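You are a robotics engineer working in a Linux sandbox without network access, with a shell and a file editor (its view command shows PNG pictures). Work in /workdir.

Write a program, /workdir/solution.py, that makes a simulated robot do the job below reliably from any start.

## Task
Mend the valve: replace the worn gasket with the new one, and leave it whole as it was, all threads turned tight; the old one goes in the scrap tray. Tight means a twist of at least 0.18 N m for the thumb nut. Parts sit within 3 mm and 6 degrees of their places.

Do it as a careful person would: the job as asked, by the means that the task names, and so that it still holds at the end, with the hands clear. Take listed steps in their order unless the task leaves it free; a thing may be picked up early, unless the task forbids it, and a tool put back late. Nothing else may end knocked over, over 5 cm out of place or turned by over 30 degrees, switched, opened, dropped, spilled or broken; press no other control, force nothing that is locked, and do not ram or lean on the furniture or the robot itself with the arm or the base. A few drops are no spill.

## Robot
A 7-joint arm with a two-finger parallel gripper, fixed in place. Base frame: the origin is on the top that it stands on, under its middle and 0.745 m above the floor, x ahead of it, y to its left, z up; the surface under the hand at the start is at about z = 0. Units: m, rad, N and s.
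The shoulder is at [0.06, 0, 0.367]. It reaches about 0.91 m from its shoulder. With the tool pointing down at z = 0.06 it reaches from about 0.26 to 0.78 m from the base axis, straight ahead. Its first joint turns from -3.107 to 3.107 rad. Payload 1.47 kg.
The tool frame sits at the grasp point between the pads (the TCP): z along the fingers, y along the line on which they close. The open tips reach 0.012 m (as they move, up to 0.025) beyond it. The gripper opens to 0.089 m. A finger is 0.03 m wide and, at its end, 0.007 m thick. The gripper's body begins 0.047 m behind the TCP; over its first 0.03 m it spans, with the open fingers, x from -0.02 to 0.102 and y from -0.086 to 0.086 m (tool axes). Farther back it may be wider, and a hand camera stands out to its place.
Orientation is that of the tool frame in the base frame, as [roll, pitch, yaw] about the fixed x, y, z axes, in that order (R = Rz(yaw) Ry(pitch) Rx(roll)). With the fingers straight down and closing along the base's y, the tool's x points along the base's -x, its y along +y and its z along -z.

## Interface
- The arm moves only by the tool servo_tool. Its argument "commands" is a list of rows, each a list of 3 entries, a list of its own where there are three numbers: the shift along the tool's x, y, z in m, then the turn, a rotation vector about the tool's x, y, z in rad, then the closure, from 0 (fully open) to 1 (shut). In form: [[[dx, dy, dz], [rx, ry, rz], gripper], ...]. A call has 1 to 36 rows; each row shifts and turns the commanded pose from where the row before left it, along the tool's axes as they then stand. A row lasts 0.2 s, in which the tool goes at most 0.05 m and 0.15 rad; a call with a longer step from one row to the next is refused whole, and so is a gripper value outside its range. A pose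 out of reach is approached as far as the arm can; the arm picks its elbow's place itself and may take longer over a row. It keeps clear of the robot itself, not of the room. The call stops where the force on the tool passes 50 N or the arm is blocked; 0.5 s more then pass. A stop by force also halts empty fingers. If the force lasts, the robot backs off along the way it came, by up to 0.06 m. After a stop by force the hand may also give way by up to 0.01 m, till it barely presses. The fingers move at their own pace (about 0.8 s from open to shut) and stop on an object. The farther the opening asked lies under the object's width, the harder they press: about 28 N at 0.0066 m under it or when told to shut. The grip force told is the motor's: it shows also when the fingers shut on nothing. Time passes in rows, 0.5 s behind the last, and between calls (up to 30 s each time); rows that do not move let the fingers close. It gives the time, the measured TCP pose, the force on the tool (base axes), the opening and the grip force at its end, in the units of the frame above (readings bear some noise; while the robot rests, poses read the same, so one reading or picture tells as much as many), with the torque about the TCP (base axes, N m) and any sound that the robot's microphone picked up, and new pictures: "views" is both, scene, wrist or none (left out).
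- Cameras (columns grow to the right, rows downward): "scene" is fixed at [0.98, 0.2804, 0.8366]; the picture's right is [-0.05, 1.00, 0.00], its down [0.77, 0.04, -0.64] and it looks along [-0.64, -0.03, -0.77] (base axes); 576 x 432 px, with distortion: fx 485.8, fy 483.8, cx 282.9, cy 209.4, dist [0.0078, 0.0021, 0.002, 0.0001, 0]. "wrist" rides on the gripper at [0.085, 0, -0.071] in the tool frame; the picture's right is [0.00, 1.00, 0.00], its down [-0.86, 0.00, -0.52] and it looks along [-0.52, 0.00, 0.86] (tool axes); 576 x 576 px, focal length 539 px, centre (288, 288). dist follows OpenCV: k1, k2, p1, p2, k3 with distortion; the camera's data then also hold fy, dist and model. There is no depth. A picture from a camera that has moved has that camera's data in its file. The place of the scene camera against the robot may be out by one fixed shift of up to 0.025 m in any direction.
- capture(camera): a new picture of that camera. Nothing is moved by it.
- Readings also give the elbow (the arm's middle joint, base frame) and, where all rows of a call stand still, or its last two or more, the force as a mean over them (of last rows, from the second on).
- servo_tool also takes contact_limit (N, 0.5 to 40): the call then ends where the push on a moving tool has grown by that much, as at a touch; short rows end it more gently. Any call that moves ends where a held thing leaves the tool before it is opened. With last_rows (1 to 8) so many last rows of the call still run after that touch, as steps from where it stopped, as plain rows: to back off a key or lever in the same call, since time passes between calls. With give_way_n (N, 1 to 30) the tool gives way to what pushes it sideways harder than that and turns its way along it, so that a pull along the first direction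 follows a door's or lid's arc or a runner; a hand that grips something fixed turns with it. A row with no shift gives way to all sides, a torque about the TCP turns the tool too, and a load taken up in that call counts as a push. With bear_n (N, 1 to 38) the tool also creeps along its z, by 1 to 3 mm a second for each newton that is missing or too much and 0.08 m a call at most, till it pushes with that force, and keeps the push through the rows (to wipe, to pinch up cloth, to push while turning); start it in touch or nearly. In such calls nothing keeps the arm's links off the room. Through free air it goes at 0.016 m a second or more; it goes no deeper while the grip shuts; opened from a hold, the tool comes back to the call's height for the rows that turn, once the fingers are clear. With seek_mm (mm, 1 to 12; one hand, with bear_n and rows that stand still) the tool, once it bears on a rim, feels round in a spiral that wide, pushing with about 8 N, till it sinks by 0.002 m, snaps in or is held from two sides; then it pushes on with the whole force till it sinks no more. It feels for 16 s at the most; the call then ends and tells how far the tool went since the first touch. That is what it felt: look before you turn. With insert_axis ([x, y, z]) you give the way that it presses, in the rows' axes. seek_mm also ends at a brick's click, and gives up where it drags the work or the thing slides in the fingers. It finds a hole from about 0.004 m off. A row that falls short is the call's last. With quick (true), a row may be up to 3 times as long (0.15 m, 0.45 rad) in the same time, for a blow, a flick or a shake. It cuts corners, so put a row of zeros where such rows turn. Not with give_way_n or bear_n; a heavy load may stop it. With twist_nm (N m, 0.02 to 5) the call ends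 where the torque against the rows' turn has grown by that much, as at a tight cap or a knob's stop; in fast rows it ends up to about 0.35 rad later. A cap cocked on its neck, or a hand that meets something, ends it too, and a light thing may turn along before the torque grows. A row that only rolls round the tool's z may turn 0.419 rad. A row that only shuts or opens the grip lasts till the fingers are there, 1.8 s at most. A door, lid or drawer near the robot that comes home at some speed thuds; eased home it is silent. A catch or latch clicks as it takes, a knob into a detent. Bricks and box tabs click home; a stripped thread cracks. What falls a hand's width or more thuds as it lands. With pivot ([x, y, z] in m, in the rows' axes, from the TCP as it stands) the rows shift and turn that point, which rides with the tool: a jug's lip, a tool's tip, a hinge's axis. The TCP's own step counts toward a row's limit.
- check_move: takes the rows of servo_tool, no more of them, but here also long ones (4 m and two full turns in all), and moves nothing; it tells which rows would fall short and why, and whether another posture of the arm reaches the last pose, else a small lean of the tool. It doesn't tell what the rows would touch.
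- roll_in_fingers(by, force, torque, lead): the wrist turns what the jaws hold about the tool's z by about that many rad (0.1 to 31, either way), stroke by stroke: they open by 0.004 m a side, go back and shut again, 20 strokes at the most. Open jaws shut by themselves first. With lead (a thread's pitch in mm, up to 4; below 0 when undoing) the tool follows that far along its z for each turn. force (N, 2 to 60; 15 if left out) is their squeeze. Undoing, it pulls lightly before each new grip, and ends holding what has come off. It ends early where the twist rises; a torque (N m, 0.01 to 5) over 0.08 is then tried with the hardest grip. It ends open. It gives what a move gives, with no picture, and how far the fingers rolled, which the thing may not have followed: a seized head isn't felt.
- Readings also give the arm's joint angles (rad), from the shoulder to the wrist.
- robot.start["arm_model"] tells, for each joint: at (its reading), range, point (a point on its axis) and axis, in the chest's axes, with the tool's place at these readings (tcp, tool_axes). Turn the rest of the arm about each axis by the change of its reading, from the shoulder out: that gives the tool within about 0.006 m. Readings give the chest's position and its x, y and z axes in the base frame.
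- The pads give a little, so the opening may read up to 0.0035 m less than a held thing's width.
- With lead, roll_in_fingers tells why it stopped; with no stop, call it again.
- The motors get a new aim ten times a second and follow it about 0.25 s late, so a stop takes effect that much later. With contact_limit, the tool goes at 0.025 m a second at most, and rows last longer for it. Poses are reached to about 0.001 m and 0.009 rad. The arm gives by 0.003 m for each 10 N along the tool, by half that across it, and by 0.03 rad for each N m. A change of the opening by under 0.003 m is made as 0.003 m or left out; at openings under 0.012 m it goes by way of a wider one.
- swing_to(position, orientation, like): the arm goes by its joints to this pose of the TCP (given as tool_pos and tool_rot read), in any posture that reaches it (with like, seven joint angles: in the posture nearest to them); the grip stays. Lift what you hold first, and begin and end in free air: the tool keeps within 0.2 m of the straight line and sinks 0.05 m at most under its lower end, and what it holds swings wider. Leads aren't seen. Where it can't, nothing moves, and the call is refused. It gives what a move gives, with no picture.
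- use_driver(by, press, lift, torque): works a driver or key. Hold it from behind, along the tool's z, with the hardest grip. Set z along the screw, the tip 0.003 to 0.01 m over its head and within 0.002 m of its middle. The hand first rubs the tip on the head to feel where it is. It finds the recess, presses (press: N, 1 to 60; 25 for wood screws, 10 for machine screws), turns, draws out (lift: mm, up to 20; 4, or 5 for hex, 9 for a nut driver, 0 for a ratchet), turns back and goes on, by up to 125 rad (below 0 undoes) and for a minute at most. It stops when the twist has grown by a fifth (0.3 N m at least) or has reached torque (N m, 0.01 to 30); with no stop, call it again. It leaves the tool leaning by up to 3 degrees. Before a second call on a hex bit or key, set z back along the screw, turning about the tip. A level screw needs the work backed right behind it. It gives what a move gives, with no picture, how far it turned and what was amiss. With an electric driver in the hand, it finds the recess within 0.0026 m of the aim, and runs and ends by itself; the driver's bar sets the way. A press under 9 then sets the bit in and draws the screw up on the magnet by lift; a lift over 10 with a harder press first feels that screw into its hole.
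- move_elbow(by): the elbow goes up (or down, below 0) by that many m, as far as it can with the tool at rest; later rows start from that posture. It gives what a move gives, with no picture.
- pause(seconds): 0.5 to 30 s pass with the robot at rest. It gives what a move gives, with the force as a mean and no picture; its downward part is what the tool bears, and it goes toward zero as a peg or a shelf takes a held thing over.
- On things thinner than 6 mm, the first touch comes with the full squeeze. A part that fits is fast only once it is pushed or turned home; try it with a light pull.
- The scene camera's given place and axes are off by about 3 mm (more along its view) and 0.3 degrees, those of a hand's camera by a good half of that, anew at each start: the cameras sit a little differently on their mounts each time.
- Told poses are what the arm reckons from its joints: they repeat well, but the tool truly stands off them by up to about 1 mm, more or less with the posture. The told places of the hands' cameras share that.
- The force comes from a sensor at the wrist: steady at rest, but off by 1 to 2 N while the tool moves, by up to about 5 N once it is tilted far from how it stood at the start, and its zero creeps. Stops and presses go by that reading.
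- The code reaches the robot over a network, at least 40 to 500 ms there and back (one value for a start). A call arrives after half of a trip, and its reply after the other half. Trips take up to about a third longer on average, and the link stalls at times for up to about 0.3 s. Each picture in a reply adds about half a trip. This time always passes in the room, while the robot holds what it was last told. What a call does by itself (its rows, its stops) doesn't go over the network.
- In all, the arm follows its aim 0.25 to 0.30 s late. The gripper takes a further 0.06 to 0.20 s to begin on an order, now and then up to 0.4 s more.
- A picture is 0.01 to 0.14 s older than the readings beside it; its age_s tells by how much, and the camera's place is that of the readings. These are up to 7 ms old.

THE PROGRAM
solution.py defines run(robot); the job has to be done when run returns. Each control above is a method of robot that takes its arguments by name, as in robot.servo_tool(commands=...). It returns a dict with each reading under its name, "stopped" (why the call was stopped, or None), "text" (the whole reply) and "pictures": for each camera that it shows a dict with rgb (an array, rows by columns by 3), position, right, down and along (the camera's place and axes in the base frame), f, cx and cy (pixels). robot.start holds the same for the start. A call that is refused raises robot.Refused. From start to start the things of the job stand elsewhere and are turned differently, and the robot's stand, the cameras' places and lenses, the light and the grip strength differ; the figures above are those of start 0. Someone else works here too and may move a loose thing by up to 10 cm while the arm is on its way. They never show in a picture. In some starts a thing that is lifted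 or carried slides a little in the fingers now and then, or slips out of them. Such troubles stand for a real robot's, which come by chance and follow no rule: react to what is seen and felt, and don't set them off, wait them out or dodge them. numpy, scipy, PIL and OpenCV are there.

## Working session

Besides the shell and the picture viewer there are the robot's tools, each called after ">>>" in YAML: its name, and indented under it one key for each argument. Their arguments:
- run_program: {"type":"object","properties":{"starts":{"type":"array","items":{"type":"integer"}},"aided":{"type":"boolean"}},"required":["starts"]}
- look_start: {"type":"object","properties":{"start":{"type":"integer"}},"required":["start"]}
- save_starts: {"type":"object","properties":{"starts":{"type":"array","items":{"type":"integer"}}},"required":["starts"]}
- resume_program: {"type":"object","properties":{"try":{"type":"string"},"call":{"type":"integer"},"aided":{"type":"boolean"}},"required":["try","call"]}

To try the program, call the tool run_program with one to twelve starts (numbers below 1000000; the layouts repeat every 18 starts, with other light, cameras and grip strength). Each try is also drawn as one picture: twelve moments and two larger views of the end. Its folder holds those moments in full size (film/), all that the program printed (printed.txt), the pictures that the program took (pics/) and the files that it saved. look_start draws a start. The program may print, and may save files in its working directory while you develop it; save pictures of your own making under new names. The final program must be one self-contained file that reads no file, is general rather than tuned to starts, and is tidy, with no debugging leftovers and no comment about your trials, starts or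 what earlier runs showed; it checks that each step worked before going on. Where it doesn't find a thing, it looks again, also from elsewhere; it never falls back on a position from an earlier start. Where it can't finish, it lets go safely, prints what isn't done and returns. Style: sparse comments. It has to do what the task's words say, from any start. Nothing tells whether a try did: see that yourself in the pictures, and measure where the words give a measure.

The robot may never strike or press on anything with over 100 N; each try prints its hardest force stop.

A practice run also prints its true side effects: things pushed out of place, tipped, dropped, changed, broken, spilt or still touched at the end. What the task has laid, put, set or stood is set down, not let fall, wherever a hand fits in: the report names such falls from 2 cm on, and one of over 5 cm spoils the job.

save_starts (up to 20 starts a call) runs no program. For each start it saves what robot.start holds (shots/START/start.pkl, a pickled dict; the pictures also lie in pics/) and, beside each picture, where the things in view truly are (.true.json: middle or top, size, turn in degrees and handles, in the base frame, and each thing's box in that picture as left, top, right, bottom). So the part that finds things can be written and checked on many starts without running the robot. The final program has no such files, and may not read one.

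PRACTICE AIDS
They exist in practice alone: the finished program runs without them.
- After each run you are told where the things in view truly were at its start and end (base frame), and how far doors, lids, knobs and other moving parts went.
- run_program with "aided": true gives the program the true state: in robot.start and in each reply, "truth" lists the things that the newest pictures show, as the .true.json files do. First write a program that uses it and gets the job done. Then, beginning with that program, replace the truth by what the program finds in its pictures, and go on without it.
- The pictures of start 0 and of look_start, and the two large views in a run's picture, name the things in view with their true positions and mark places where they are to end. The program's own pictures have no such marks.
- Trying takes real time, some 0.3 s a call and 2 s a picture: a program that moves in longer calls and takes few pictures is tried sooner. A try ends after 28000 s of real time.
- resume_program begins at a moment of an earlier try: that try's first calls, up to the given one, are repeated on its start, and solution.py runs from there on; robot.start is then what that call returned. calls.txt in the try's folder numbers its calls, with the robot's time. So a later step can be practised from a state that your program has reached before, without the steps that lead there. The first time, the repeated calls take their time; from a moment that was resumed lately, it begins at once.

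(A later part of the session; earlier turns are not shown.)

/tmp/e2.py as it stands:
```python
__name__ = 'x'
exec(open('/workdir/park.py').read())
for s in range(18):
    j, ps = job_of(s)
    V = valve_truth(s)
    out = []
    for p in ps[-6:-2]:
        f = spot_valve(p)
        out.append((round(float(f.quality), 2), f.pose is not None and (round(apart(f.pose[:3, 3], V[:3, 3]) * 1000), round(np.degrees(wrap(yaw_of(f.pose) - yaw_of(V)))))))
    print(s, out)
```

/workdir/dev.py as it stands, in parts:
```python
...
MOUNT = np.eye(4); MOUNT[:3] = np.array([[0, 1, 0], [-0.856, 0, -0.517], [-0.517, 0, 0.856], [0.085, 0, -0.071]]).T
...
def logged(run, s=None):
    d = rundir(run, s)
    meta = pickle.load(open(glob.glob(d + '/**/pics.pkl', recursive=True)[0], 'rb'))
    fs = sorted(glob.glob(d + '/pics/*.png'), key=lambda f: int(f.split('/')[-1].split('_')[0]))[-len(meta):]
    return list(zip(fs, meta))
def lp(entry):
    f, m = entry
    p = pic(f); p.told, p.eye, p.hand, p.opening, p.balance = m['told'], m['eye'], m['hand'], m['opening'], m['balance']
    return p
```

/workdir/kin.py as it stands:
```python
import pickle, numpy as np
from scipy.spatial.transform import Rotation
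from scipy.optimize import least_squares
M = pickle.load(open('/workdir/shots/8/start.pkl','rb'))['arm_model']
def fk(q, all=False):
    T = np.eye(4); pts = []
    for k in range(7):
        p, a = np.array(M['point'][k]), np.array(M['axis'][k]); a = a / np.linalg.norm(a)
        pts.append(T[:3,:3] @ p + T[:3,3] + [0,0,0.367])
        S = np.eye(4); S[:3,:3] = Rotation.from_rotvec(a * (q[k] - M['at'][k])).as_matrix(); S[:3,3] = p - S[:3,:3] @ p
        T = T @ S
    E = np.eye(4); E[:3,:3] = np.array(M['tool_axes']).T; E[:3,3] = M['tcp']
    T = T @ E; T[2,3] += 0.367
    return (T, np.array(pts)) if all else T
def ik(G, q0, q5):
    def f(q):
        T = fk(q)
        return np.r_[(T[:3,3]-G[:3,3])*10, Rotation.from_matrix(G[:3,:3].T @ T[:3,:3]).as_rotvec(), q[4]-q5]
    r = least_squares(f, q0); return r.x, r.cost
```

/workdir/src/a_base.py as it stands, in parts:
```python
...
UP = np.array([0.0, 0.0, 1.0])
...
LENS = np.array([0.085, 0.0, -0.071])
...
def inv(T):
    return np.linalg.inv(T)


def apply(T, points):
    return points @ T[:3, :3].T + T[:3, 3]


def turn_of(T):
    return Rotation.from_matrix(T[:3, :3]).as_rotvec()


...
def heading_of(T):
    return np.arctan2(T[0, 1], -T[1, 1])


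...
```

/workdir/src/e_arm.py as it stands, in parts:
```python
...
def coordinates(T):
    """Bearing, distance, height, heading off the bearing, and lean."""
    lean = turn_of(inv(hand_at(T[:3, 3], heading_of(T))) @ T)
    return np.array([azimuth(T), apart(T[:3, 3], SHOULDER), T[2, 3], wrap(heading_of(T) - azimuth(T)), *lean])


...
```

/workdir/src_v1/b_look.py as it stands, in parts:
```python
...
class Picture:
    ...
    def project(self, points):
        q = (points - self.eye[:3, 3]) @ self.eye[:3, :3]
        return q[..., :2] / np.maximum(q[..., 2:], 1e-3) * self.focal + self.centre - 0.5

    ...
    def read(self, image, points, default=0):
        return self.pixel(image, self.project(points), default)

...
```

View /workdir/pics/m.png

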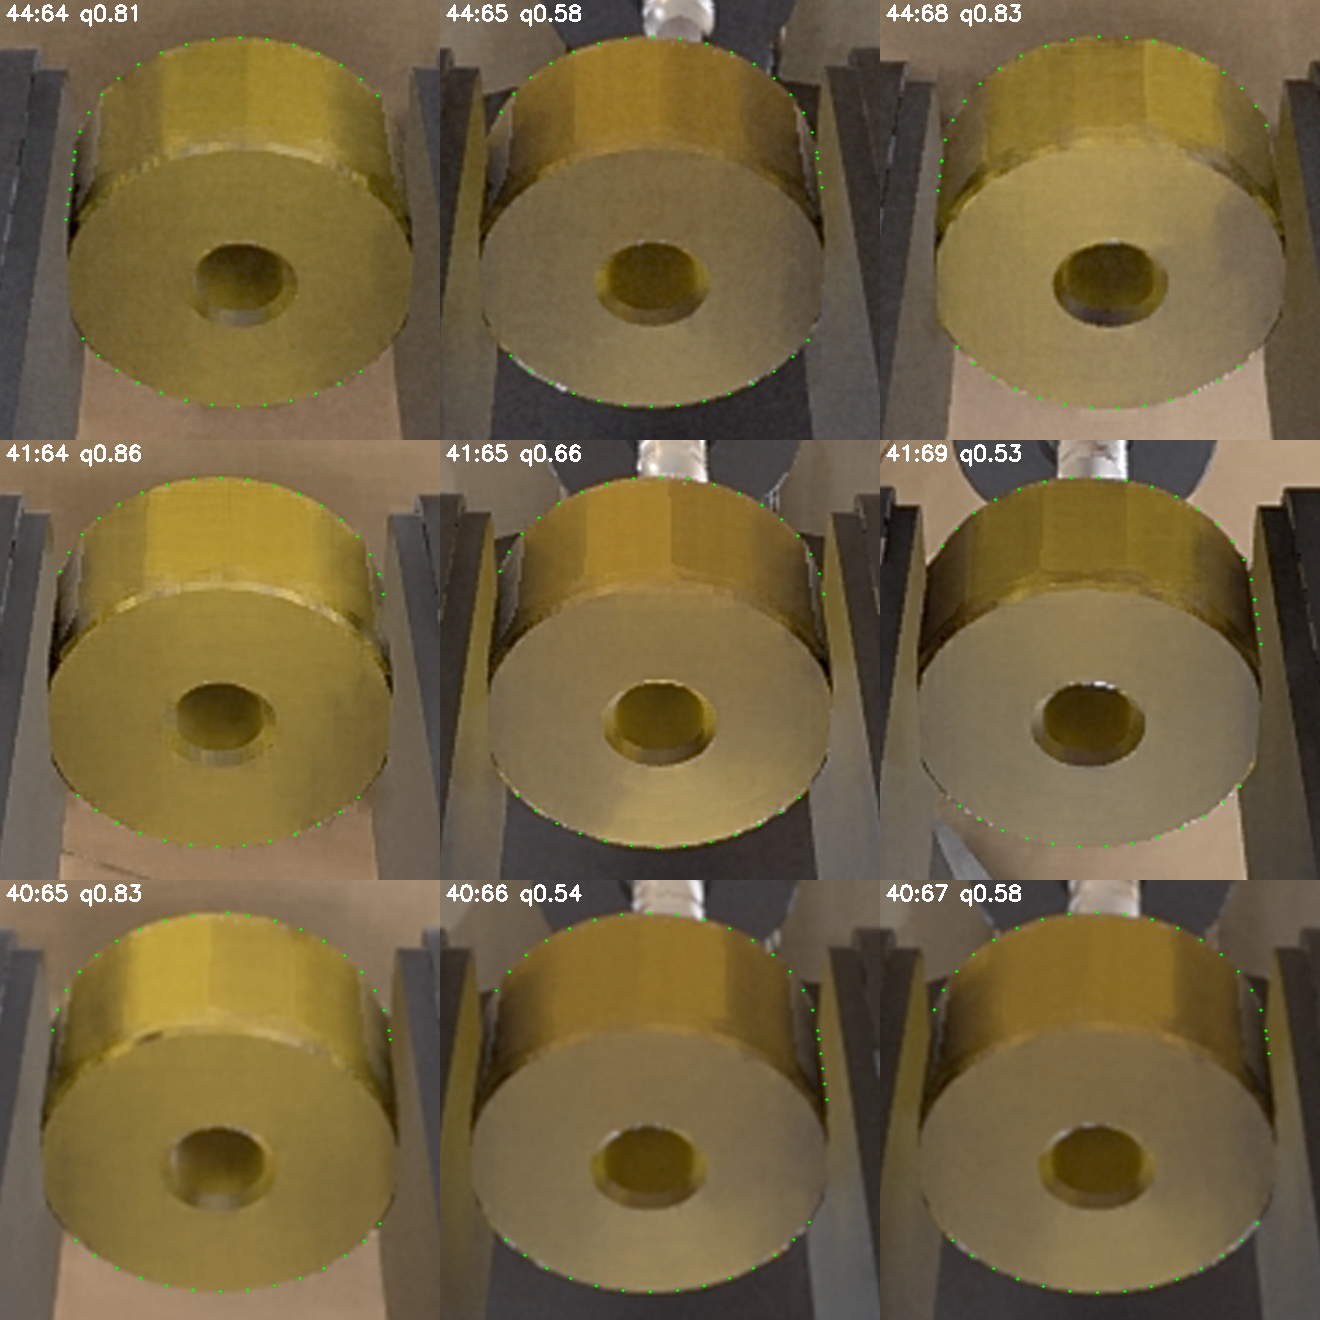

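```bash
cd /workdir && cat > t7.py <<'EOF'
exec(open('/workdir/dev.py').read())
run = int(sys.argv[1])
for s in sys.argv[2:]:
    print('==', s)
    L = logged(run, int(s))
    for i, (f, m) in enumerate(L):
        ms = [x for x in m.get('matches', []) if x[0] == 'thumb nut']
        if len(ms) == 2 and m['opening'] < 0.03:
            h = m['hand']; name, a, (q, T), v = ms[0]
            H = inv(h) @ T; C = inv(MOUNT) @ inv(h) @ m['told']
            p = lp((f, m))
            print(i, 'z %.3f' % h[2, 3], 'off %.2f' % coordinates(h)[3], 'head %.2f' % heading_of(h), np.round(apply(H, 0.013 * UP) * 1000, 1), 'cam', np.round((inv(h) @ m['told'])[:3, 3] * 1000, 1), np.round(turn_of(C) * 1000, 1), 'px', np.round(p.project(apply(T, 0.019 * UP)), 1))
EOF
python3 t7.py 36 44 41
```

```text
== 44
17 z 0.120 off 0.98 head 1.57 [-0.3 -1.1 20.6] cam [ 84.7  -1.2 -71.6] [-2.1 -0.6 -0.1] px [291.  407.7]
18 z 0.046 off 0.11 head 0.11 [-1.7  0.4 23. ] cam [ 83.9   0.1 -71.5] [-0.5  1.   1.2] px [290.9 403.3]
22 z 0.120 off 0.26 head 0.52 [ 0.6  0.  21.2] cam [ 84.    0.  -71.2] [-0.8 -1.2  1.6] px [291.  402.1]
23 z 0.047 off -0.89 head -0.22 [-1.7  0.8 23. ] cam [ 84.1   0.6 -71.4] [-1.   0.6  1.1] px [291.  404.2]
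27 z 0.120 off -0.67 head -0.52 [-0.2  1.2 20.8] cam [ 84.3   0.9 -71.3] [0.1 0.7 0.3] px [291.  407.9]
28 z 0.048 off 0.09 head 0.01 [-2.3  0.2 22.6] cam [ 84.    0.  -71.8] [-0.2  0.3  1.8] px [291.  406.5]
64 z 0.035 off -1.21 head -1.22 [-0.6  1.2 21.7] cam [ 84.9   0.9 -71.5] [ 1.   0.8 -0.2] px [291.  407.7]
65 z 0.142 off 0.97 head 1.57 [-0.8 -1.  21.3] cam [ 84.7  -1.3 -71.3] [-2.5 -0.2 -0.4] px [291.3 408. ]
68 z 0.034 off -0.84 head -0.17 [-0.1  0.7 21.3] cam [ 84.1   0.4 -71.6] [-0.4  1.3  1.2] px [291.  403.7]
69 z 0.141 off 0.25 head 0.52 [ 0.3 -0.1 21. ] cam [ 84.5  -0.3 -71.6] [-2.1  0.6  0.3] px [291.4 403.8]
72 z 0.034 off 0.00 head -0.08 [ 0.2  0.8 21.2] cam [ 84.    0.5 -71.2] [0.  1.2 2. ] px [291.4 404.4]
73 z 0.141 off -0.67 head -0.52 [ 0.2  1.  20.8] cam [ 84.1   0.8 -71.8] [0.7 0.2 1.3] px [290.8 403.8]
== 41
17 z 0.121 off 1.31 head 0.79 [ 0.1 -0.2 21.3] cam [ 86.   -0.1 -71.3] [-0.5  0.3  0.2] px [290.5 412.3]
18 z 0.047 off -0.01 head -0.92 [ 1.  -0.8 23.2] cam [ 84.7  -0.7 -71.3] [-0.3 -0.6 -0.5] px [290.7 399. ]
22 z 0.120 off 0.75 head -0.27 [ 0.9 -0.7 21.4] cam [ 85.5  -0.5 -71.3] [-0.7 -0.7 -1.1] px [290.8 408. ]
23 z 0.046 off -0.12 head -0.72 [ 0.5 -0.8 22.7] cam [ 85.   -0.8 -71.4] [-0.4  0.4 -0. ] px [291.  402.7]
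27 z 0.121 off -0.39 head -1.31 [ 0.2 -0.9 21.4] cam [ 84.5  -0.8 -71.5] [-0.1 -0.2 -1. ] px [290.9 406.4]
28 z 0.048 off 0.18 head -0.27 [ 0.9 -0.9 22.9] cam [ 85.3  -0.9 -71.5] [0.  0.3 0.4] px [291.  401.8]
64 z 0.034 off -1.01 head -1.92 [ 0.2 -0.1 20.9] cam [ 84.3  -0.1 -71.3] [-0.8  0.9 -0.4] px [290.6 407.7]
65 z 0.141 off 1.31 head 0.79 [ 2.1 -0.2 20.6] cam [ 86.   -0.1 -71.3] [ 0.5 -0.5 -0. ] px [290.7 408. ]
68 z 0.033 off -1.68 head -2.27 [-0.2  0.2 20.1] cam [ 84.    0.4 -71.3] [-0.6 -0.6  0.4] px [290.7 410.4]
69 z 0.139 off 0.75 head -0.26 [ 0.8 -1.3 20.3] cam [ 85.   -1.2 -71.4] [ 1.1 -0.8 -0.7] px [290.8 410.5]
72 z 0.034 off 0.10 head -0.35 [ 0.6 -1.  21.2] cam [ 85.2  -0.9 -71.5] [-0.   0.5  0.8] px [290.8 408. ]
73 z 0.140 off -0.38 head -1.30 [ 0.  -0.9 21.2] cam [ 84.3  -0.8 -71.1] [-0.2 -0.1  0.3] px [290.8 408.1]
```

```bash
cd /workdir && cat > t9.py <<'EOF'
exec(open('/workdir/dev.py').read())
run = int(sys.argv[1])
for s in sys.argv[2:]:
    L = logged(run, int(s))
    E = []; 
    for i, (f, m) in enumerate(L):
        if m.get('hand') is None: continue
        h = m['hand']
        E.append([*(m['told'][:3, 3] - apply(h, LENS)) * 1000, *(h[:3, :3] @ turn_of(inv(MOUNT) @ inv(h) @ m['told']) * 0), *(Rotation.from_matrix(m['told'][:3, :3] @ (h @ MOUNT)[:3, :3].T).as_rotvec() * 1000), *h[:3, 3], heading_of(h)])
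    E = np.array(E)
    print('==', s, 'mean', np.round(E[:, [0, 1, 2, 6, 7, 8]].mean(0), 2), 'sd', np.round(E[:, [0, 1, 2, 6, 7, 8]].std(0), 2))
    if s == sys.argv[2]:
        for e in E[:40]: print(np.round(e[:3], 1), np.round(e[6:9], 1), np.round(e[9:], 2))
EOF
python3 t9.py 36 44 40 41 42 43 45; cat runs/036_start44/pics/0*_wrist.json | head -c 900
```

```text
== 44 mean [-1.02 -0.22  0.51 -1.51  0.34 -0.36] sd [0.19 0.19 0.2  0.6  0.7  0.67]
[-1.  -0.1  0.7] [-1.7  0.7  0.6] [0.35 0.16 0.34 2.77]
[-1.3 -0.2  0.6] [-1.4 -1.   0.7] [0.4  0.18 0.34 1.2 ]
[-0.8 -0.1  0.8] [-1.8 -0.7  0.4] [ 0.43  0.13  0.34 -0.38]
[-1.  -0.1  0.6] [-1.5  0.9 -0.6] [ 0.38  0.11  0.34 -1.95]
[-1.2 -0.3  0.6] [-1.7  0.7 -0.3] [ 0.3   0.08  0.22 -1.76]
[-1.  -0.2  0.2] [-3.   0.1 -1.7] [0.3  0.08 0.22 0.34]
[-1.3 -0.3  0.3] [-2.2  0.4 -1.2] [0.3  0.08 0.22 2.44]
[-1.1 -0.   0.2] [-0.5  0.5  1. ] [0.56 0.14 0.34 0.28]
[-0.3  0.5  1.4] [-0.7 -0.1 -0.6] [0.64 0.15 0.35 0.25]
[-1.2  0.2  0.7] [-1.2 -0.1  0.6] [ 0.3   0.08  0.24 -0.  ]
[-1.2 -0.3  0.4] [-1.2  0.1  0.4] [ 0.3   0.08  0.2  -0.  ]
[-1.1 -0.1  0.7] [-1.2 -0.3  0.4] [0.3  0.08 0.16 0.01]
[-1.1 -0.1  0.7] [-1.3  0.4 -0.3] [0.24 0.24 0.04 1.4 ]
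[-0.9 -0.1  0.1] [-2.1  1.2 -0.9] [0.24 0.24 0.07 1.41]
[-1.2 -0.   0.5] [-2.7 -0.6 -0.6] [0.3  0.16 0.18 1.57]
[-1.2 -0.2  0.5] [-1.3 -0.7  0.5] [0.3  0.16 0.14 1.57]
[-1.2 -0.3  0.6] [-2.1  0.6 -0.2] [0.3  0.16 0.12 1.57]
[-1.1 -0.2  0.5] [-1.5  0.4 -0.5] [ 0.7  -0.    0.05  0.11]
[-1.1 -0.6  0.3] [-0.7  0.9  0.3] [ 0.7  -0.    0.08  0.1 ]
[-1.2 -0.2  0.8] [-1.2 -0.3 -0.8] [0.23 0.05 0.18 0.52]
[-1.  -0.3  0.5] [-1.4 -0.3 -1.1] [0.23 0.05 0.14 0.52]
[-0.9 -0.6  0.2] [-0.3  0.8 -2. ] [0.23 0.05 0.12 0.52]
[-1.  -0.4  0.4] [-0.8  1.2 -0.6] [ 0.37  0.24  0.05 -0.22]
[-0.9 -0.2  0.6] [-1.8 -0.5 -0.1] [ 0.37  0.24  0.08 -0.23]
[-1.  -0.2  0.6] [-2.2  1.   0.9] [ 0.36  0.05  0.18 -0.52]
[-1.2 -0.1  0.5] [-1.6 -0.3  0.1] [ 0.36  0.05  0.14 -0.52]
[-1.  -0.5  0.3] [-0.7  0.2  0.1] [ 0.37  0.05  0.12 -0.52]
[-1.  -0.   0.8] [-1.2  0.2 -1.4] [ 0.73 -0.06  0.05  0.01]
[-0.8 -0.3  0.7] [-1.3 -0.1 -0. ] [ 0.73 -0.06  0.08  0.  ]
[-0.8 -0.2  0.3] [-1.2  1.1 -1.1] [0.3  0.08 0.19 0.26]
[-0.9 -0.3  0.3] [-1.2  1.5 -0.7] [0.3  0.09 0.15 0.26]
[-0.9  0.2  0.6] [-1.4  0.1 -0.4] [0.3  0.08 0.13 0.27]
[-1.1 -0.5  0.5] [-2.5  0.4 -1. ] [0.48 0.16 0.06 0.26]
[-0.8 -0.   0.4] [-2.8 -0.1 -0.3] [0.48 0.17 0.09 0.26]
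[-1.2  0.1  0.3] [-1.3  1.   0.4] [0.3  0.08 0.22 0.26]
[-1.  -0.1  0.6] [-0.4 -1.   0.1] [0.3  0.08 0.18 0.27]
[-1.3 -0.2  0.5] [-1.6 -0.7  0.1] [0.3  0.08 0.15 0.27]
[-1.2 -0.2  0.4] [-1.   0.7 -0.9] [ 0.59 -0.01  0.1  -0.09]
[-1.3 -0.2  0.6] [-2.4 -0.4 -0.9] [ 0.59 -0.02  0.13 -0.11]
[-0.9 -0.1  0.3] [-2.   0.7 -0.6] [0.65 0.15 0.4  0.24]
== 40 mean [-0.87  0.08  0.36  0.45 -1.74  0.06] sd [0.16 0.21 0.18 0.66 0.66 0.62]
== 41 mean [ 0.54  0.8   0.44  0.17 -0.02  0.25] sd [0.16 0.17 0.15 0.65 0.59 0.62]
== 42 mean [ 0.35 -0.81  0.36 -0.29  1.82 -0.39] sd [0.2  0.2  0.23 0.69 0.61 1.33]
== 43 mean [ 0.46 -0.48  0.24 -0.65 -0.78  0.46] sd [0.2  0.22 0.18 0.56 0.66 0.66]
== 45 mean [-0.83 -0.68  0.45 -0.3  -0.72  0.17] sd [0.19 0.21 0.16 0.67 0.67 0.59]
{"position": [0.3515, -0.2521, 0.4953], "right": [0.0005, 1.0, -0.0015], "down": [0.8559, 0.0003, 0.5171], "along": [0.5171, -0.0015, -0.8559], "f": 539.4, "cx": 288.0, "cy": 288.0, "age_s": 0.025}{"position": [0.2731, 0.188, 0.4118], "right": [0.3616, 0.9323, -0.0034], "down": [0.7978, -0.3076, 0.5187], "along": [0.4825, -0.1903, -0.855], "f": 539.4, "cx": 288.0, "cy": 288.0, "age_s": 0.028}{"position": [0.4343, 0.2589, 0.4117], "right": [0.933, -0.3598, -0.0002], "down": [-0.3074, -0.7972, 0.5195], "along": [-0.1871, -0.4846, -0.8545], "f": 539.4, "cx": 288.0, "cy": 288.0, "age_s": 0.029}{"position": [0.5057, 0.0961, 0.4116], "right": [-0.3724, -0.9281, 0.005], "down": [-0.7922, 0.3206, 0.5193], "along": [-0.4836, 0.1894, -0.8546], "f": 539.4, "cx": 288.0, "cy": 288.0, "age_s": 0.033}{"position": [0.343, 0.0263, 0.4115], "right": [-0.9276, 0.3735, -0.0013], "down": [0.3185, 0.7927, 0.5
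```

```bash
cd /workdir && cat slides.py | head -30; python3 slides.py 28 29 36 2>&1 | cut -c1-190 | head -60; grep -A30 -B6 slipped runs/036_start43/log.txt | cut -c1-260
```

```text
import glob, re, sys, numpy as np
for f in sorted(sum((glob.glob(f'runs/{int(r):03d}_*/log.txt') for r in sys.argv[1:]), [])):
    for l in open(f):
        m = re.search(r'hand (.*?) #(\d+) (\[.*?\]) chg (\[.*?\]) (\[.*?\]) w (\S+)', l)
        if m:
            q, d, a = (np.array(eval(m.group(k))) for k in (3, 4, 5))
            t = re.search(r'tilt (\d+) err (\[.*?\]) dyaw (\S+)', l)
            e = np.abs(eval(t.group(2))).max() if t else 0
            if np.abs(d).max() > 2.2 or np.abs(a).max() > 2.5 or q.max() < 0.45 or e > 2.6:
                print(f[5:16], l.strip()[:11], m.group(1), '#' + m.group(2), q, d, a, m.group(6), t and t.groups())
028_start18 70  192.2   thumb nut #17 [0.76 0.83] [ 1.8 -0.1 -2.3] [-0.2 -1.2 -0. ] 0.0243 ('0', '[-0.3, -1.3, -0.7]', '0.0')
028_start18 107  299.2  thumb nut #21 [0.67 0.82] [ 1.9 -0.2 -3. ] [ 0.  -1.3 -0. ] 0.026 ('4', '[-0.1, -0.9, -0.7]', '0.0')
028_start20 107  278.7  thumb nut #21 [0.68 0.67] [-2.3  0.6 -1.5] [0.1 0.2 0. ] 0.0244 ('0', '[0.8, 1.7, 0.5]', '0.0')
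028_start27 243  553.2  new gasket #44 [0.37 0.65] [-0.9 -1.5  5.3] [-7.4  7.7  0.5] 0.0073 ('11', '[1.6, -0.6, -0.3]', '0.0')
029_start22 34   84.2   handle #13 [0.77 0.79] [-0.1  0.3  0.4] [-0.1  0.3 -5.4] 0.0296 ('0', '[0.4, 1.3, 0.8]', '0.6')
029_start33 163  422.1  lid #29 [0.6  0.58] [-0.6  0.5 -0.7] [0.  0.3 3.7] 0.0476 ('0', '[-1.3, -0.4, -0.5]', '-0.3')
029_start37 160  430.4  lid #29 [0.61 0.59] [-0.8  0.7 -0.5] [ 0.1 -0.1  4.8] 0.0475 ('0', '[-0.2, 0.4, -0.1]', '-0.4')
029_start37 458 1063.8  handle #87 [0.66 0.81] [-0.7 -0.1  1.3] [-0.4  6.2 -0.1] 0.0299 ('6', '[0.3, -0.1, 1.6]', '0.2')
029_start38 367  820.0  thumb nut #71 [0.43 0.41] [0.5 0.7 0.3] [ 0.  -0.2 -0. ] 0.0244 ('0', '[-0.1, 0.1, -0.7]', '0.0')
029_start39 107  284.0  thumb nut #21 [0.5  0.63] [ 1.9 -2.4 -4.1] [-1.1 -1.5 -0. ] 0.0239 ('3', '[-1.3, -1.6, -0.8]', '0.0')
036_start40 311  631.3  thumb nut #68 [0.47 0.7 ] [ 1.4 -2.  -3.8] [ 5.2 -1.   0. ] 0.026 ('14', '[-3.2, 1.1, -3.0]', '0.0')
036_start40 318  652.7  thumb nut #69 [0.72 0.71] [-0.  -0.2 -0.3] [ 0.1 -0.  -0. ] 0.0256 ('8', '[-3.7, 1.4, -3.3]', '0.0')
036_start40 325  674.1  thumb nut #70 [0.73 0.72] [0.4 0.  0.1] [-0.1 -0.  -0. ] 0.0256 ('7', '[-4.2, 1.0, -3.4]', '0.0')
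036_start40 332  695.3  thumb nut #71 [0.76 0.73] [-0.9  0.8  0.5] [0.1 0.1 0. ] 0.0244 ('6', '[-3.0, 1.8, -2.7]', '0.0')
036_start41 74  194.4   thumb nut #18 [0.75 0.8 ] [-0.6 -0.5 -2.4] [-0.9 -0.8  0. ] 0.0243 ('0', '[0.4, 1.1, -0.4]', '0.0')
036_start41 383  921.4  thumb nut #72 [0.43 0.43] [-0.5 -0.3 -0. ] [0. 0. 0.] 0.0257 ('0', '[1.0, 0.3, -0.4]', '0.0')
036_start43 204  468.9  worn gasket #44 [0.49 0.64] [-0.2  1.9 -1.9] [ 4.2 -0.1 -0.2] 0.0068 ('4', '[1.2, -0.7, -0.3]', '-0.2')
036_start43 243  538.7  rotor #55 [0.4  0.78] [-0.1 -0.3 -7. ] [-0.2  0.6  1.1] 0.0173 ('0', '[0.6, -0.0, 0.1]', '1.8')
036_start44 303  692.1  thumb nut #65 [0.58 0.56] [-2.3 -0.2  0.5] [-0.1  0.1 -0. ] 0.0255 ('1', '[-0.3, -0.3, 0.6]', '0.0')
248  547.4   reach lid [ 1.16  0.51  0.05  0.15  0.   -0.   -0.  ] awk 0.01
250  552.5     at [ 1.16  0.51  0.11  0.15 -0.  ] over 0.20 [ 0.65  0.57  0.52  2.04 -0.46  0.65  0.16]
251  552.5   see lid #57 [0.75] shift 0.3 [263.7, 471.9, 0.2] [0.1, 0.2, 60.1] | true [0.251, 0.479, 0.02] yaw 60.0 tilt 0 err [0.7, -0.0, 0.2] dyaw 0.1
253  554.4   see lid #58 [0.68] shift 0.2 [263.6, 471.8, 0.2] [0.1, 0.2, 60.1] | true [0.251, 0.479, 0.02] yaw 60.0 tilt 0 err [0.6, -0.2, 0.2] dyaw 0.1
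256  558.8   hand lid #59 [0.65, 0.66] chg [0.3, -0.3, -0.3] [-0.2, -0.1, 0.0] w 0.0479 27.1 | true [0.251, 0.479, 0.02] yaw 60.0 tilt 0 err [1.0, -0.1, 0.0] dyaw 0.1
257  560.8     servo_tool {} z 0.0706 F [-0.5, -0.9, -0.7] T -0.01 w 0.0338 [] stopped in row 4: the held thing left the tool; cp is now the measured one
257  560.8 RAISE LOST a part slipped out of the fingers
257  560.8    seen scene [('valve rotor', [0.223, 0.272, 0.106], 44.0, 0), ('valve spring', [0.224, 0.272, 0.084], 44.0, 0), ('thrust washer', [0.224, 0.272, 0.097], 44.0, 0), ('valve lid', [0.251, 0.478, 0.02], 60.0, 0), ('thumb nut', [0.282, 0.623, 0.01], 13
257  560.8    seen wrist [('valve rotor', [0.223, 0.272, 0.106], 44.0, 0), ('valve spring', [0.224, 0.272, 0.084], 44.0, 0), ('thrust washer', [0.224, 0.272, 0.097], 44.0, 0), ('valve lid', [0.251, 0.478, 0.02], 60.0, 0), ('thumb nut', [0.282, 0.623, 0.01], 13
259  564.2 FIND lid
261  569.5     at [1.16 0.56 0.39 0.   0.33] over 0.39 [ 0.48  0.05  0.69  1.91 -0.04  0.86  0.02]
262  569.5   EXAMINE lid [264.6, 472.2, 8.3] [0.1, -0.9, 59.9] lean 1 | true [0.251, 0.478, 0.02] yaw 60.0 tilt 0 err [1.3, 0.9, 8.3] dyaw -0.1
264  574.5     at [ 1.2   0.57  0.2  -0.04  0.33] over 0.39 [ 0.68  0.39  0.51  2.11 -0.5   0.39  0.42]
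266  576.5     at [ 1.24  0.47  0.2  -0.08  0.33] over 0.20 [ 0.56  0.08  0.65  2.52 -0.29  0.24  0.32]
268  578.5     at [1.05 0.51 0.2  0.12 0.33] over 0.20 [ 0.41  0.23  0.6   2.35 -0.25  0.28  0.04]
269  578.5     make_out 3 q 0.74 ('[263.8, 470.6, -0.1] [-0.1, 0.2, 59.9]', 'lean 0', 'bottom -0.4') # [63, 64, 65]
269  578.5   examined True
269  578.5   found #62 [0.84] [263.8, 470.7, 0.0] [0.0, -0.0, 59.9] lean 0 | true [0.251, 0.478, 0.02] yaw 60.0 tilt 0 err [0.6, -0.3, 0.0] dyaw -0.1
269  578.5   reach lid [ 1.16  0.51  0.05  0.14  0.   -0.    0.  ] awk 0.01
271  604.4     at [ 1.16  0.51  0.11  0.14 -0.  ] over 0.20 [ 0.63  0.57  0.54  2.05 -0.48  0.65  0.19]
272  604.4   see lid #66 [0.76] shift 0.3 [263.9, 470.8, 0.1] [0.0, -0.0, 59.9] | true [0.251, 0.478, 0.02] yaw 60.0 tilt 0 err [0.7, -0.2, 0.1] dyaw -0.1
274  606.2   see lid #67 [0.72] shift 0.2 [264.0, 470.9, -0.0] [0.0, -0.0, 59.9] | true [0.251, 0.478, 0.02] yaw 60.0 tilt 0 err [0.9, -0.1, -0.0] dyaw -0.1
277  610.6   hand lid #68 [0.65, 0.66] chg [0.3, -1.2, -0.1] [-0.4, 0.1, -0.1] w 0.0479 27.8 | true [0.252, 0.478, 0.02] yaw 60.0 tilt 0 err [0.7, -0.1, 0.1] dyaw -0.2
281  618.9     at [1.03 0.32 0.19 0.02 0.  ] over 0.22 [ 0.45 -0.31  0.62  2.76  0.3   0.65 -0.24]
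282  618.9   hand lid #69 [0.75, 0.75] chg [0.5, 0.0, -0.1] [0.0, -0.1, -0.1] w 0.0479 27.8 | true [0.214, 0.282, 0.157] yaw 45.0 tilt 0 err [0.8, -0.2, 0.4] dyaw -0.2
285  629.5     servo_tool {'contact_limit': 4} z 0.1303 F [-0.6, -0.3, -2.1] T -0.01 w 0.0479 [] stopped in row 2: touch; cp now lies on the row's line, as far along as the tool got
285  629.5   put [224.2, 272.5, 80.3] [-0.1, -0.4, 45.2] home [224.1, 272.0, 80.0] [-0.1, -0.1, 45.0] q [0.365, -0.07, 0.691, 2.798, 0.119, 0.396, -0.106]
288  632.3   see lid #70 [0.76] shift 0.2 [224.0, 272.3, 80.3] [-0.1, -0.4, 45.4] | true [0.213, 0.282, 0.1] yaw 45.0 tilt 0 err [1.0, 0.2, 0.3] dyaw 0.4
288  632.3 CARRY thumb nut
288  632.3   reach thumb nut [ 1.23  0.66  0.03 -1.05  0.   -0.   -0.  ] awk 0.76
291  640.3     at [ 1.23  0.66  0.09 -1.05 -0.  ] over 0.19 [ 0.94  1.01  0.43  1.28 -0.44  0.94  1.27]
292  640.3   see thumb nut #71 [0.89] shift 0.6 [282.9, 621.8, 0.5] [-0.1, 0.2, -80.0] | true [0.282, 0.623, 0.01] yaw 134.0 tilt 0 err [0.9, -1.3, -0.0] dyaw 0.0
294  642.0   see thumb nut #72 [0.9] shift 0.1 [282.9, 621.8, 0.4] [-0.1, 0.2, -80.0] | true [0.282, 0.623, 0.01] yaw 134.0 tilt 0 err [1.0, -1.2, -0.1] dyaw 0.0
297  645.5   hand thumb nut #73 [0.93, 0.9] chg [0.6, -0.1, -0.5] [-0.4, -0.0, 0.0] w 0.0252 27.7 | true [0.282, 0.622, 0.01] yaw 133.0 tilt 0 err [1.1, -0.6, -0.3] dyaw 0.0
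301  655.3 UNTWIST [-0.424, 0.188, 1.606, 2.693, -0.412, 0.49, -0.805] [1.25 0.34 0.14 1.11 0.   0.   0.  ]
306  668.1     at [1.25 0.34 0.14 1.11 0.  ] over 0.32 [-0.44  0.16  1.63  2.7  -0.35  0.48 -0.86]
307  668.1   hand thumb nut #74 [0.66, 0.68] chg [-0.3, -1.3, 0.4] [-0.2, 0.0, -0.0] w 0.0241 28.2 | true [0.169, 0.325, 0.116] yaw -112.0 tilt 0 err [0.6, -0.9, 0.6] dyaw 0.0
```

```bash
cd /workdir && for s in 40 41 42 43 44 45; do echo == $s; grep -A3 -B1 UNTWIST runs/036_start$s/log.txt | grep -E "UNTWIST|  at |RAISE|reach" | cut -c1-170; done; grep -h "  at " runs/036_start4*/log.txt | awk '{for(i=1;i<=NF;i++) if($i=="over") print $(i+1)}' | sort | uniq -c
```

```text
== 40
251  536.1 UNTWIST [-0.684, 0.714, 1.656, 2.548, -0.951, 0.922, 0.627] [1.   0.37 0.18 0.06 0.   0.01 0.  ]
256  542.9     at [1.   0.37 0.18 0.06 0.01] over 0.32 [-0.68  0.7   1.65  2.54 -0.94  0.92  0.62]
274  570.0 UNTWIST [-0.709, 0.668, 1.7, 2.541, -0.885, 0.925, 0.607] [ 1.    0.37  0.19  0.05 -0.    0.   -0.  ]
279  576.6     at [ 1.    0.37  0.19  0.05 -0.  ] over 0.32 [-0.71  0.65  1.7   2.54 -0.86  0.92  0.6 ]
376  819.0 UNTWIST [-0.405, 0.712, 1.649, 1.848, -0.967, 1.038, 0.597] [ 0.9   0.59  0.4  -0.   -0.    0.44 -0.  ]
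382  830.0     at [0.9  0.59 0.4  0.   0.44] over 0.40 [ 0.33  0.08  0.58  1.93 -0.08  0.71  0.06]
== 41
 82  211.1 RAISE CRAMPED a pose is out of reach
 82  211.1 UNTWIST [-1.398, -0.956, 0.548, 3.108, 0.541, 0.99, -1.112] [-1.01  0.2   0.19  0.74  0.01  0.    0.  ]
 87  223.8     at [-1.01  0.2   0.18  0.75 -0.  ] over 0.32 [-0.4  -1.06 -0.87  3.1  -0.86  1.09 -0.17]
118  317.6 UNTWIST [1.868, -0.763, -2.491, 2.072, -0.85, 0.59, 0.703] [-0.6   0.49  0.05 -0.12  0.    0.    0.  ]
123  330.2     at [-0.6   0.49  0.05 -0.12  0.  ] over 0.32 [ 1.85 -0.78 -2.48  2.07 -0.87  0.6   0.71]
129  336.7   reach thumb nut [-0.92  0.33  0.12 -0.39  0.    0.    0.  ] awk 0.18
131  342.0 UNTWIST [1.237, 0.356, -2.094, 2.716, 0.497, 0.675, 0.023] [-0.92  0.33  0.18 -0.39 -0.   -0.    0.  ]
136  354.4     at [-0.92  0.33  0.18 -0.39  0.  ] over 0.32 [-0.88 -0.2  -0.04  2.74 -0.01  0.59  0.39]
369  888.9   reach thumb nut [-0.45  0.63  0.03  0.1   0.    0.    0.  ] awk 0.38
372  898.6 UNTWIST [2.079, -1.105, -2.262, 1.428, -0.916, 1.047, 0.367] [-0.45  0.63  0.09  0.1   0.    0.    0.  ]
377  915.8     at [-0.45  0.63  0.09  0.1   0.  ] over 0.32 [-0.56  0.86  0.14  1.48 -0.14  0.81 -0.02]
== 42
243  629.9 UNTWIST [-1.021, 0.298, 1.836, 2.618, -0.489, 0.661, 0.431] [ 0.86  0.36  0.18 -0.06 -0.    0.   -0.  ]
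248  638.9     at [ 0.86  0.36  0.18 -0.06 -0.  ] over 0.32 [-1.03  0.29  1.85  2.62 -0.47  0.66  0.41]
331  846.1 UNTWIST [-1.286, 0.445, 1.861, 2.829, -0.798, 0.602, -0.01] [0.75 0.29 0.14 0.57 0.01 0.   0.  ]
336  857.5     at [0.75 0.29 0.14 0.57 0.  ] over 0.32 [-1.29  0.44  1.86  2.83 -0.8   0.6  -0.02]
== 43
301  655.3 UNTWIST [-0.424, 0.188, 1.606, 2.693, -0.412, 0.49, -0.805] [1.25 0.34 0.14 1.11 0.   0.   0.  ]
306  668.1     at [1.25 0.34 0.14 1.11 0.  ] over 0.32 [-0.44  0.16  1.63  2.7  -0.35  0.48 -0.86]
== 44
113  304.1 UNTWIST [2.789, -0.719, -2.265, 2.395, -1.194, 0.576, 1.738] [ 0.67  0.39  0.05 -0.9   0.    0.    0.  ]
118  318.7     at [ 0.67  0.39  0.05 -0.9  -0.  ] over 0.32 [ 0.48  0.44  0.14  2.49 -0.26  0.22  1.09]
251  592.6 UNTWIST [-1.021, 0.34, 1.567, 2.517, 2.599, -0.698, -2.423] [ 0.34  0.25  0.18 -0.08  0.    0.    0.  ]
256  601.9     at [ 0.34  0.25  0.18 -0.08  0.  ] over 0.32 [-1.03  0.38  1.6   2.52  2.54 -0.72 -2.36]
274  630.3 UNTWIST [-1.072, 0.382, 1.649, 2.508, 2.564, -0.756, -2.374] [ 0.34  0.25  0.19 -0.08 -0.   -0.    0.  ]
279  639.4     at [ 0.34  0.25  0.19 -0.09 -0.  ] over 0.32 [-1.1   0.38  1.67  2.51  2.57 -0.76 -2.38]
287  658.0 RAISE CRAMPED a pose is out of reach
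287  658.0 UNTWIST [-0.08, 1.358, 0.852, 0.454, 2.316, -1.484, -1.923] [ 0.05  0.57  0.17 -1.01 -0.   -0.01  0.  ]
288  659.4     servo_tool {} z 0.2126 F [-0.2, 0.1, -0.3] T -0.03 w 0.0385 ['out of reach, approached as far as the arm can: row 3 (row 3: joint 6 at its end (1 is at the
288  659.4 RAISE CRAMPED a pose is out of reach
376  901.8   reach thumb nut [-0.08  0.67  0.03  0.   -0.   -0.    0.  ] awk 0.78
379  911.4 UNTWIST [2.436, -1.511, -1.751, 1.124, -1.436, 1.436, 0.487] [-0.08  0.67  0.09  0.   -0.   -0.    0.  ]
384  930.3     at [-0.08  0.67  0.09  0.   -0.  ] over 0.32 [ 0.    1.01 -0.13  1.21  0.14  0.94 -0.07]
== 45
 73  191.6 UNTWIST [1.728, -0.567, -2.587, 2.368, -0.827, 0.398, 0.611] [-0.75  0.41  0.05 -0.01 -0.    0.   -0.  ]
 78  202.6     at [-0.75  0.41  0.05 -0.01  0.  ] over 0.32 [ 1.71 -0.58 -2.57  2.37 -0.86  0.4   0.63]
118  310.9 UNTWIST [2.215, -1.131, -2.367, 1.452, -0.904, 0.939, 0.586] [-0.36  0.62  0.05 -0.11  0.   -0.   -0.  ]
123  328.3     at [-0.37  0.62  0.05 -0.11 -0.  ] over 0.32 [-0.42  0.92  0.07  1.52 -0.08  0.71  0.15]
371  879.2   reach thumb nut [-0.71  0.49  0.03 -0.07  0.   -0.   -0.  ] awk 0.01
374  886.6 UNTWIST [1.461, -0.855, -2.131, 2.07, -1.028, 0.846, 0.745] [-0.71  0.49  0.09 -0.07  0.   -0.   -0.  ]
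379  900.0     at [-0.71  0.49  0.09 -0.07 -0.  ] over 0.32 [-0.64  0.49 -0.07  2.15  0.07  0.51  0.03]
     39 0.15
     17 0.16
      5 0.17
     10 0.18
     26 0.19
     28 0.20
      6 0.21
     28 0.22
     17 0.32
     33 0.34
     10 0.35
      5 0.36
      2 0.37
     15 0.39
     14 0.40
      3 0.42
```

```bash
cd /workdir && sed -n '250,258p' runs/036_start40/calls.txt | cut -c1-420; grep -A8 "^251" runs/036_start44/log.txt | cut -c1-200 | head -30; grep -A14 "^287" runs/036_start44/log.txt | cut -c1-250 | head -20; grep -h -i "swing" runs/036_start4*/calls.txt | cut -c1-260
```

```text
250 534.9 s servo_tool
251 536.1 s servo_tool
252 538.3 s servo_tool
253 539.3 s servo_tool
254 540.3 s servo_tool
255 542.9 s servo_tool
256 542.9 s capture
257 544.1 s servo_tool
258 548.4 s servo_tool
251  592.6 UNTWIST [-1.021, 0.34, 1.567, 2.517, 2.599, -0.698, -2.423] [ 0.34  0.25  0.18 -0.08  0.    0.    0.  ]
256  601.9     at [ 0.34  0.25  0.18 -0.08  0.  ] over 0.32 [-1.03  0.38  1.6   2.52  2.54 -0.72 -2.36]
257  601.9   hand rotor #55 [0.78, 0.78] chg [-0.3, 0.1, 0.1] [0.0, 0.2, -1.0] w 0.0177 27.6 | true [0.299, 0.085, 0.133] yaw -2.0 tilt 0 err [-1.5, -0.9, -0.2] dyaw 1.2
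259  607.4     servo_tool {'contact_limit': 4} z 0.1507 F [-0.1, 0.2, -0.3] T -0.02 w 0.0177 [] stopped in row 17: touch; cp now lies on the row's line, as far along as the tool got
259  607.4   put [298.4, 84.4, 63.4] [-0.1, 0.3, 0.2] home [298.3, 84.1, 63.4] [-0.0, 0.0, 0.4] q [-0.841, 0.384, 1.4, 2.541, 2.48, -0.641, -2.314]
262  610.2   see rotor #56 [0.84] shift 0.2 [298.3, 84.6, 63.5] [-0.1, 0.3, -0.3] | true [0.299, 0.085, 0.106] yaw -1.0 tilt 0 err [-0.4, -0.4, 0.0] dyaw 0.7
262  610.2 CARRY lid
262  610.2   reach lid [ 0.37  0.45  0.05 -0.11 -0.   -0.    0.  ] awk 0.01
264  615.1     at [ 0.37  0.45  0.11 -0.11 -0.  ] over 0.19 [-0.23  0.96  0.96  1.74  2.2  -0.98 -2.3 ]
287  658.0     servo_tool {} z 0.1689 F [-0.2, 0.2, 0.0] T -0.01 w 0.0385 ['out of reach, approached as far as the arm can: row 17 (row 17: the arm is stretched; short by 0.021 m and 0.07 rad)'] 
287  658.0 RAISE CRAMPED a pose is out of reach
287  658.0 UNTWIST [-0.08, 1.358, 0.852, 0.454, 2.316, -1.484, -1.923] [ 0.05  0.57  0.17 -1.01 -0.   -0.01  0.  ]
288  659.4     servo_tool {} z 0.2126 F [-0.2, 0.1, -0.3] T -0.03 w 0.0385 ['out of reach, approached as far as the arm can: row 3 (row 3: joint 6 at its end (1 is at the shoulder); short by 0.018 m and 0.0 rad)'] 
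288  659.4 RAISE CRAMPED a pose is out of reach
290  667.5 SWING [0.337, -0.291, 0.003, 2.361, -0.002, 1.077, 0.003]
292  675.3     at [-0.01  0.64  0.09 -1.21 -0.  ] over 0.32 [ 0.11  0.89 -0.15  1.43  0.16  0.84  1.12]
293  675.3   see thumb nut #62 [0.87] shift 0.9 [698.9, -4.4, 0.1] [-0.0, -0.2, -159.8] | true [0.701, -0.004, 0.01] yaw 57.0 tilt 0 err [-2.1, -0.4, -0.4] dyaw 0.0
295  677.1   see thumb nut #63 [0.86] shift 0.4 [699.3, -4.5, 0.1] [-0.0, -0.2, -159.8] | true [0.701, -0.004, 0.01] yaw 57.0 tilt 0 err [-1.7, -0.4, -0.4] dyaw 0.0
298  681.0   hand thumb nut #64 [0.81, 0.83] chg [0.5, -0.5, -0.5] [-0.0, -0.0, 0.0] w 0.0255 27.9 | true [0.7, -0.004, 0.01] yaw 57.0 tilt 0 err [-1.4, -0.8, -0.6] dyaw 0.0
302  692.1     at [0.6  0.29 0.14 0.97 0.  ] over 0.15 [ 0.33 -0.2   0.3   2.89  0.14  0.46 -1.07]
303  692.1   hand thumb nut #65 [0.58, 0.56] chg [-2.3, -0.2, 0.5] [-0.1, 0.1, -0.0] w 0.0255 28.1 | true [0.297, 0.161, 0.117] yaw -144.0 tilt 1 err [-0.3, -0.3, 0.6] dyaw 0.0
305  696.2     servo_tool {'contact_limit': 4} z 0.127 F [-0.3, 0.0, 0.2] T -0.04 w 0.0252 [] stopped in row 10: touch; cp now lies on the row's line, as far along as the tool got
308  707.5     servo_tool {'contact_limit': 4} z 0.1261 F [3.2, -0.6, -1.3] T -0.03 w 0.0255 [] stopped in row 3: touch; cp now lies on the row's line, as far along as the tool got
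309  708.5   thread taken
309  708.5   put [299.0, 160.6, 92.0] [0.1, -0.1, -0.2] home [299.0, 160.6, 86.7] [0.1, -0.1, -0.2] q [-0.045, -0.155, 0.705, 2.892, 0.265, 0.377, 2.0]
325  773.9     servo_tool {'twist_nm': 0.18} z 0.1207 F [-0.4, -0.1, 1.2] T -0.2 w 0.0239 [] stopped in row 11: the torque grew by the amount asked; cp is now the measured one
377 825.2 s swing_to
85 217.9 s swing_to
133 349.8 s swing_to
374 908.0 s swing_to
116 312.2 s swing_to
288 667.5 s swing_to
380 921.9 s swing_to
120 320.3 s swing_to
376 894.2 s swing_to
```

```bash
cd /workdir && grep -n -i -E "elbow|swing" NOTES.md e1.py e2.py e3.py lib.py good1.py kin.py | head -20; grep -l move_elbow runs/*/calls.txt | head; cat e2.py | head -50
```

```text
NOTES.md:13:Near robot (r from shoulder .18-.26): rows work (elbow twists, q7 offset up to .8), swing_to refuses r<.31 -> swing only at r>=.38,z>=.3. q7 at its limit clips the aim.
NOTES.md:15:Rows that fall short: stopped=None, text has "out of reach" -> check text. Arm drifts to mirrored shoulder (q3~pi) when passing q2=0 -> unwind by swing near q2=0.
lib.py:55:    extra = [l for l in o['text'].split('\n') if not l.startswith(('time_s', 'tool_', 'force:', 'wrist_t', 'gripper_w', 'grip_f', 'joint a', 'elbow', 'chest', 'joints allow', 'truth'))]
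lib.py:66:def swing(A, p, R):
lib.py:68:    A.last = A.r.swing_to(position=list(p), orientation=list(Rot.from_matrix(R).as_euler('xyz')), like=[az, 0, 0, 1.9, 0, 1.2, wrap(az - heading(R))])
good1.py:45:    """Fingers down, the camera's side towards yaw; tilt swings the tips to that side."""
good1.py:647:    def swing(self, goal):
good1.py:648:        """Goes to a pose in free air, with the elbow up and the wrist unwound."""
good1.py:653:            self.now = self.robot.swing_to(position=goal[:3, 3].tolist(), orientation=angles.tolist(), like=like)
exec(open('/workdir/drops.py').read().split("if __name__")[0])
C = cases()
P = make_parts(); P = {'handle': P[0], 'thumb nut': P[1][0], 'lid': P[2], 'rotor': P[3], 'worn gasket': P[4]}
for k in range(int(sys.argv[1]), len(C), 2):
    c = C[k]; part = P[c['name']]; t = c['truth'] and c['truth'][0]
    if not t: continue
    p = lp(c['entries'][0]); t0 = time.time()
    def d(f): return '%.2f:%d:%d%s' % (f.quality, np.degrees(lean_of(f.pose)), 1000 * np.linalg.norm(apply(f.pose, part.height / 2 * UP) - t['centre']),
        'o' if any(n == part.name and np.linalg.norm(T[:3, 3] - f.pose[:3, 3]) < 0.04 for n, T in c['others']) else '')
    print(k, part.name[-6:], t['tilt'], 'px', p.project(np.array(t['centre'])).astype(int), '| S', *[d(f) for f in part.standing(p, 0) if f.quality > 0.3], '| L', *[d(f) for f in part.lying(p, c['valve'])], '%.0fs' % (time.time() - t0), flush=True)
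```

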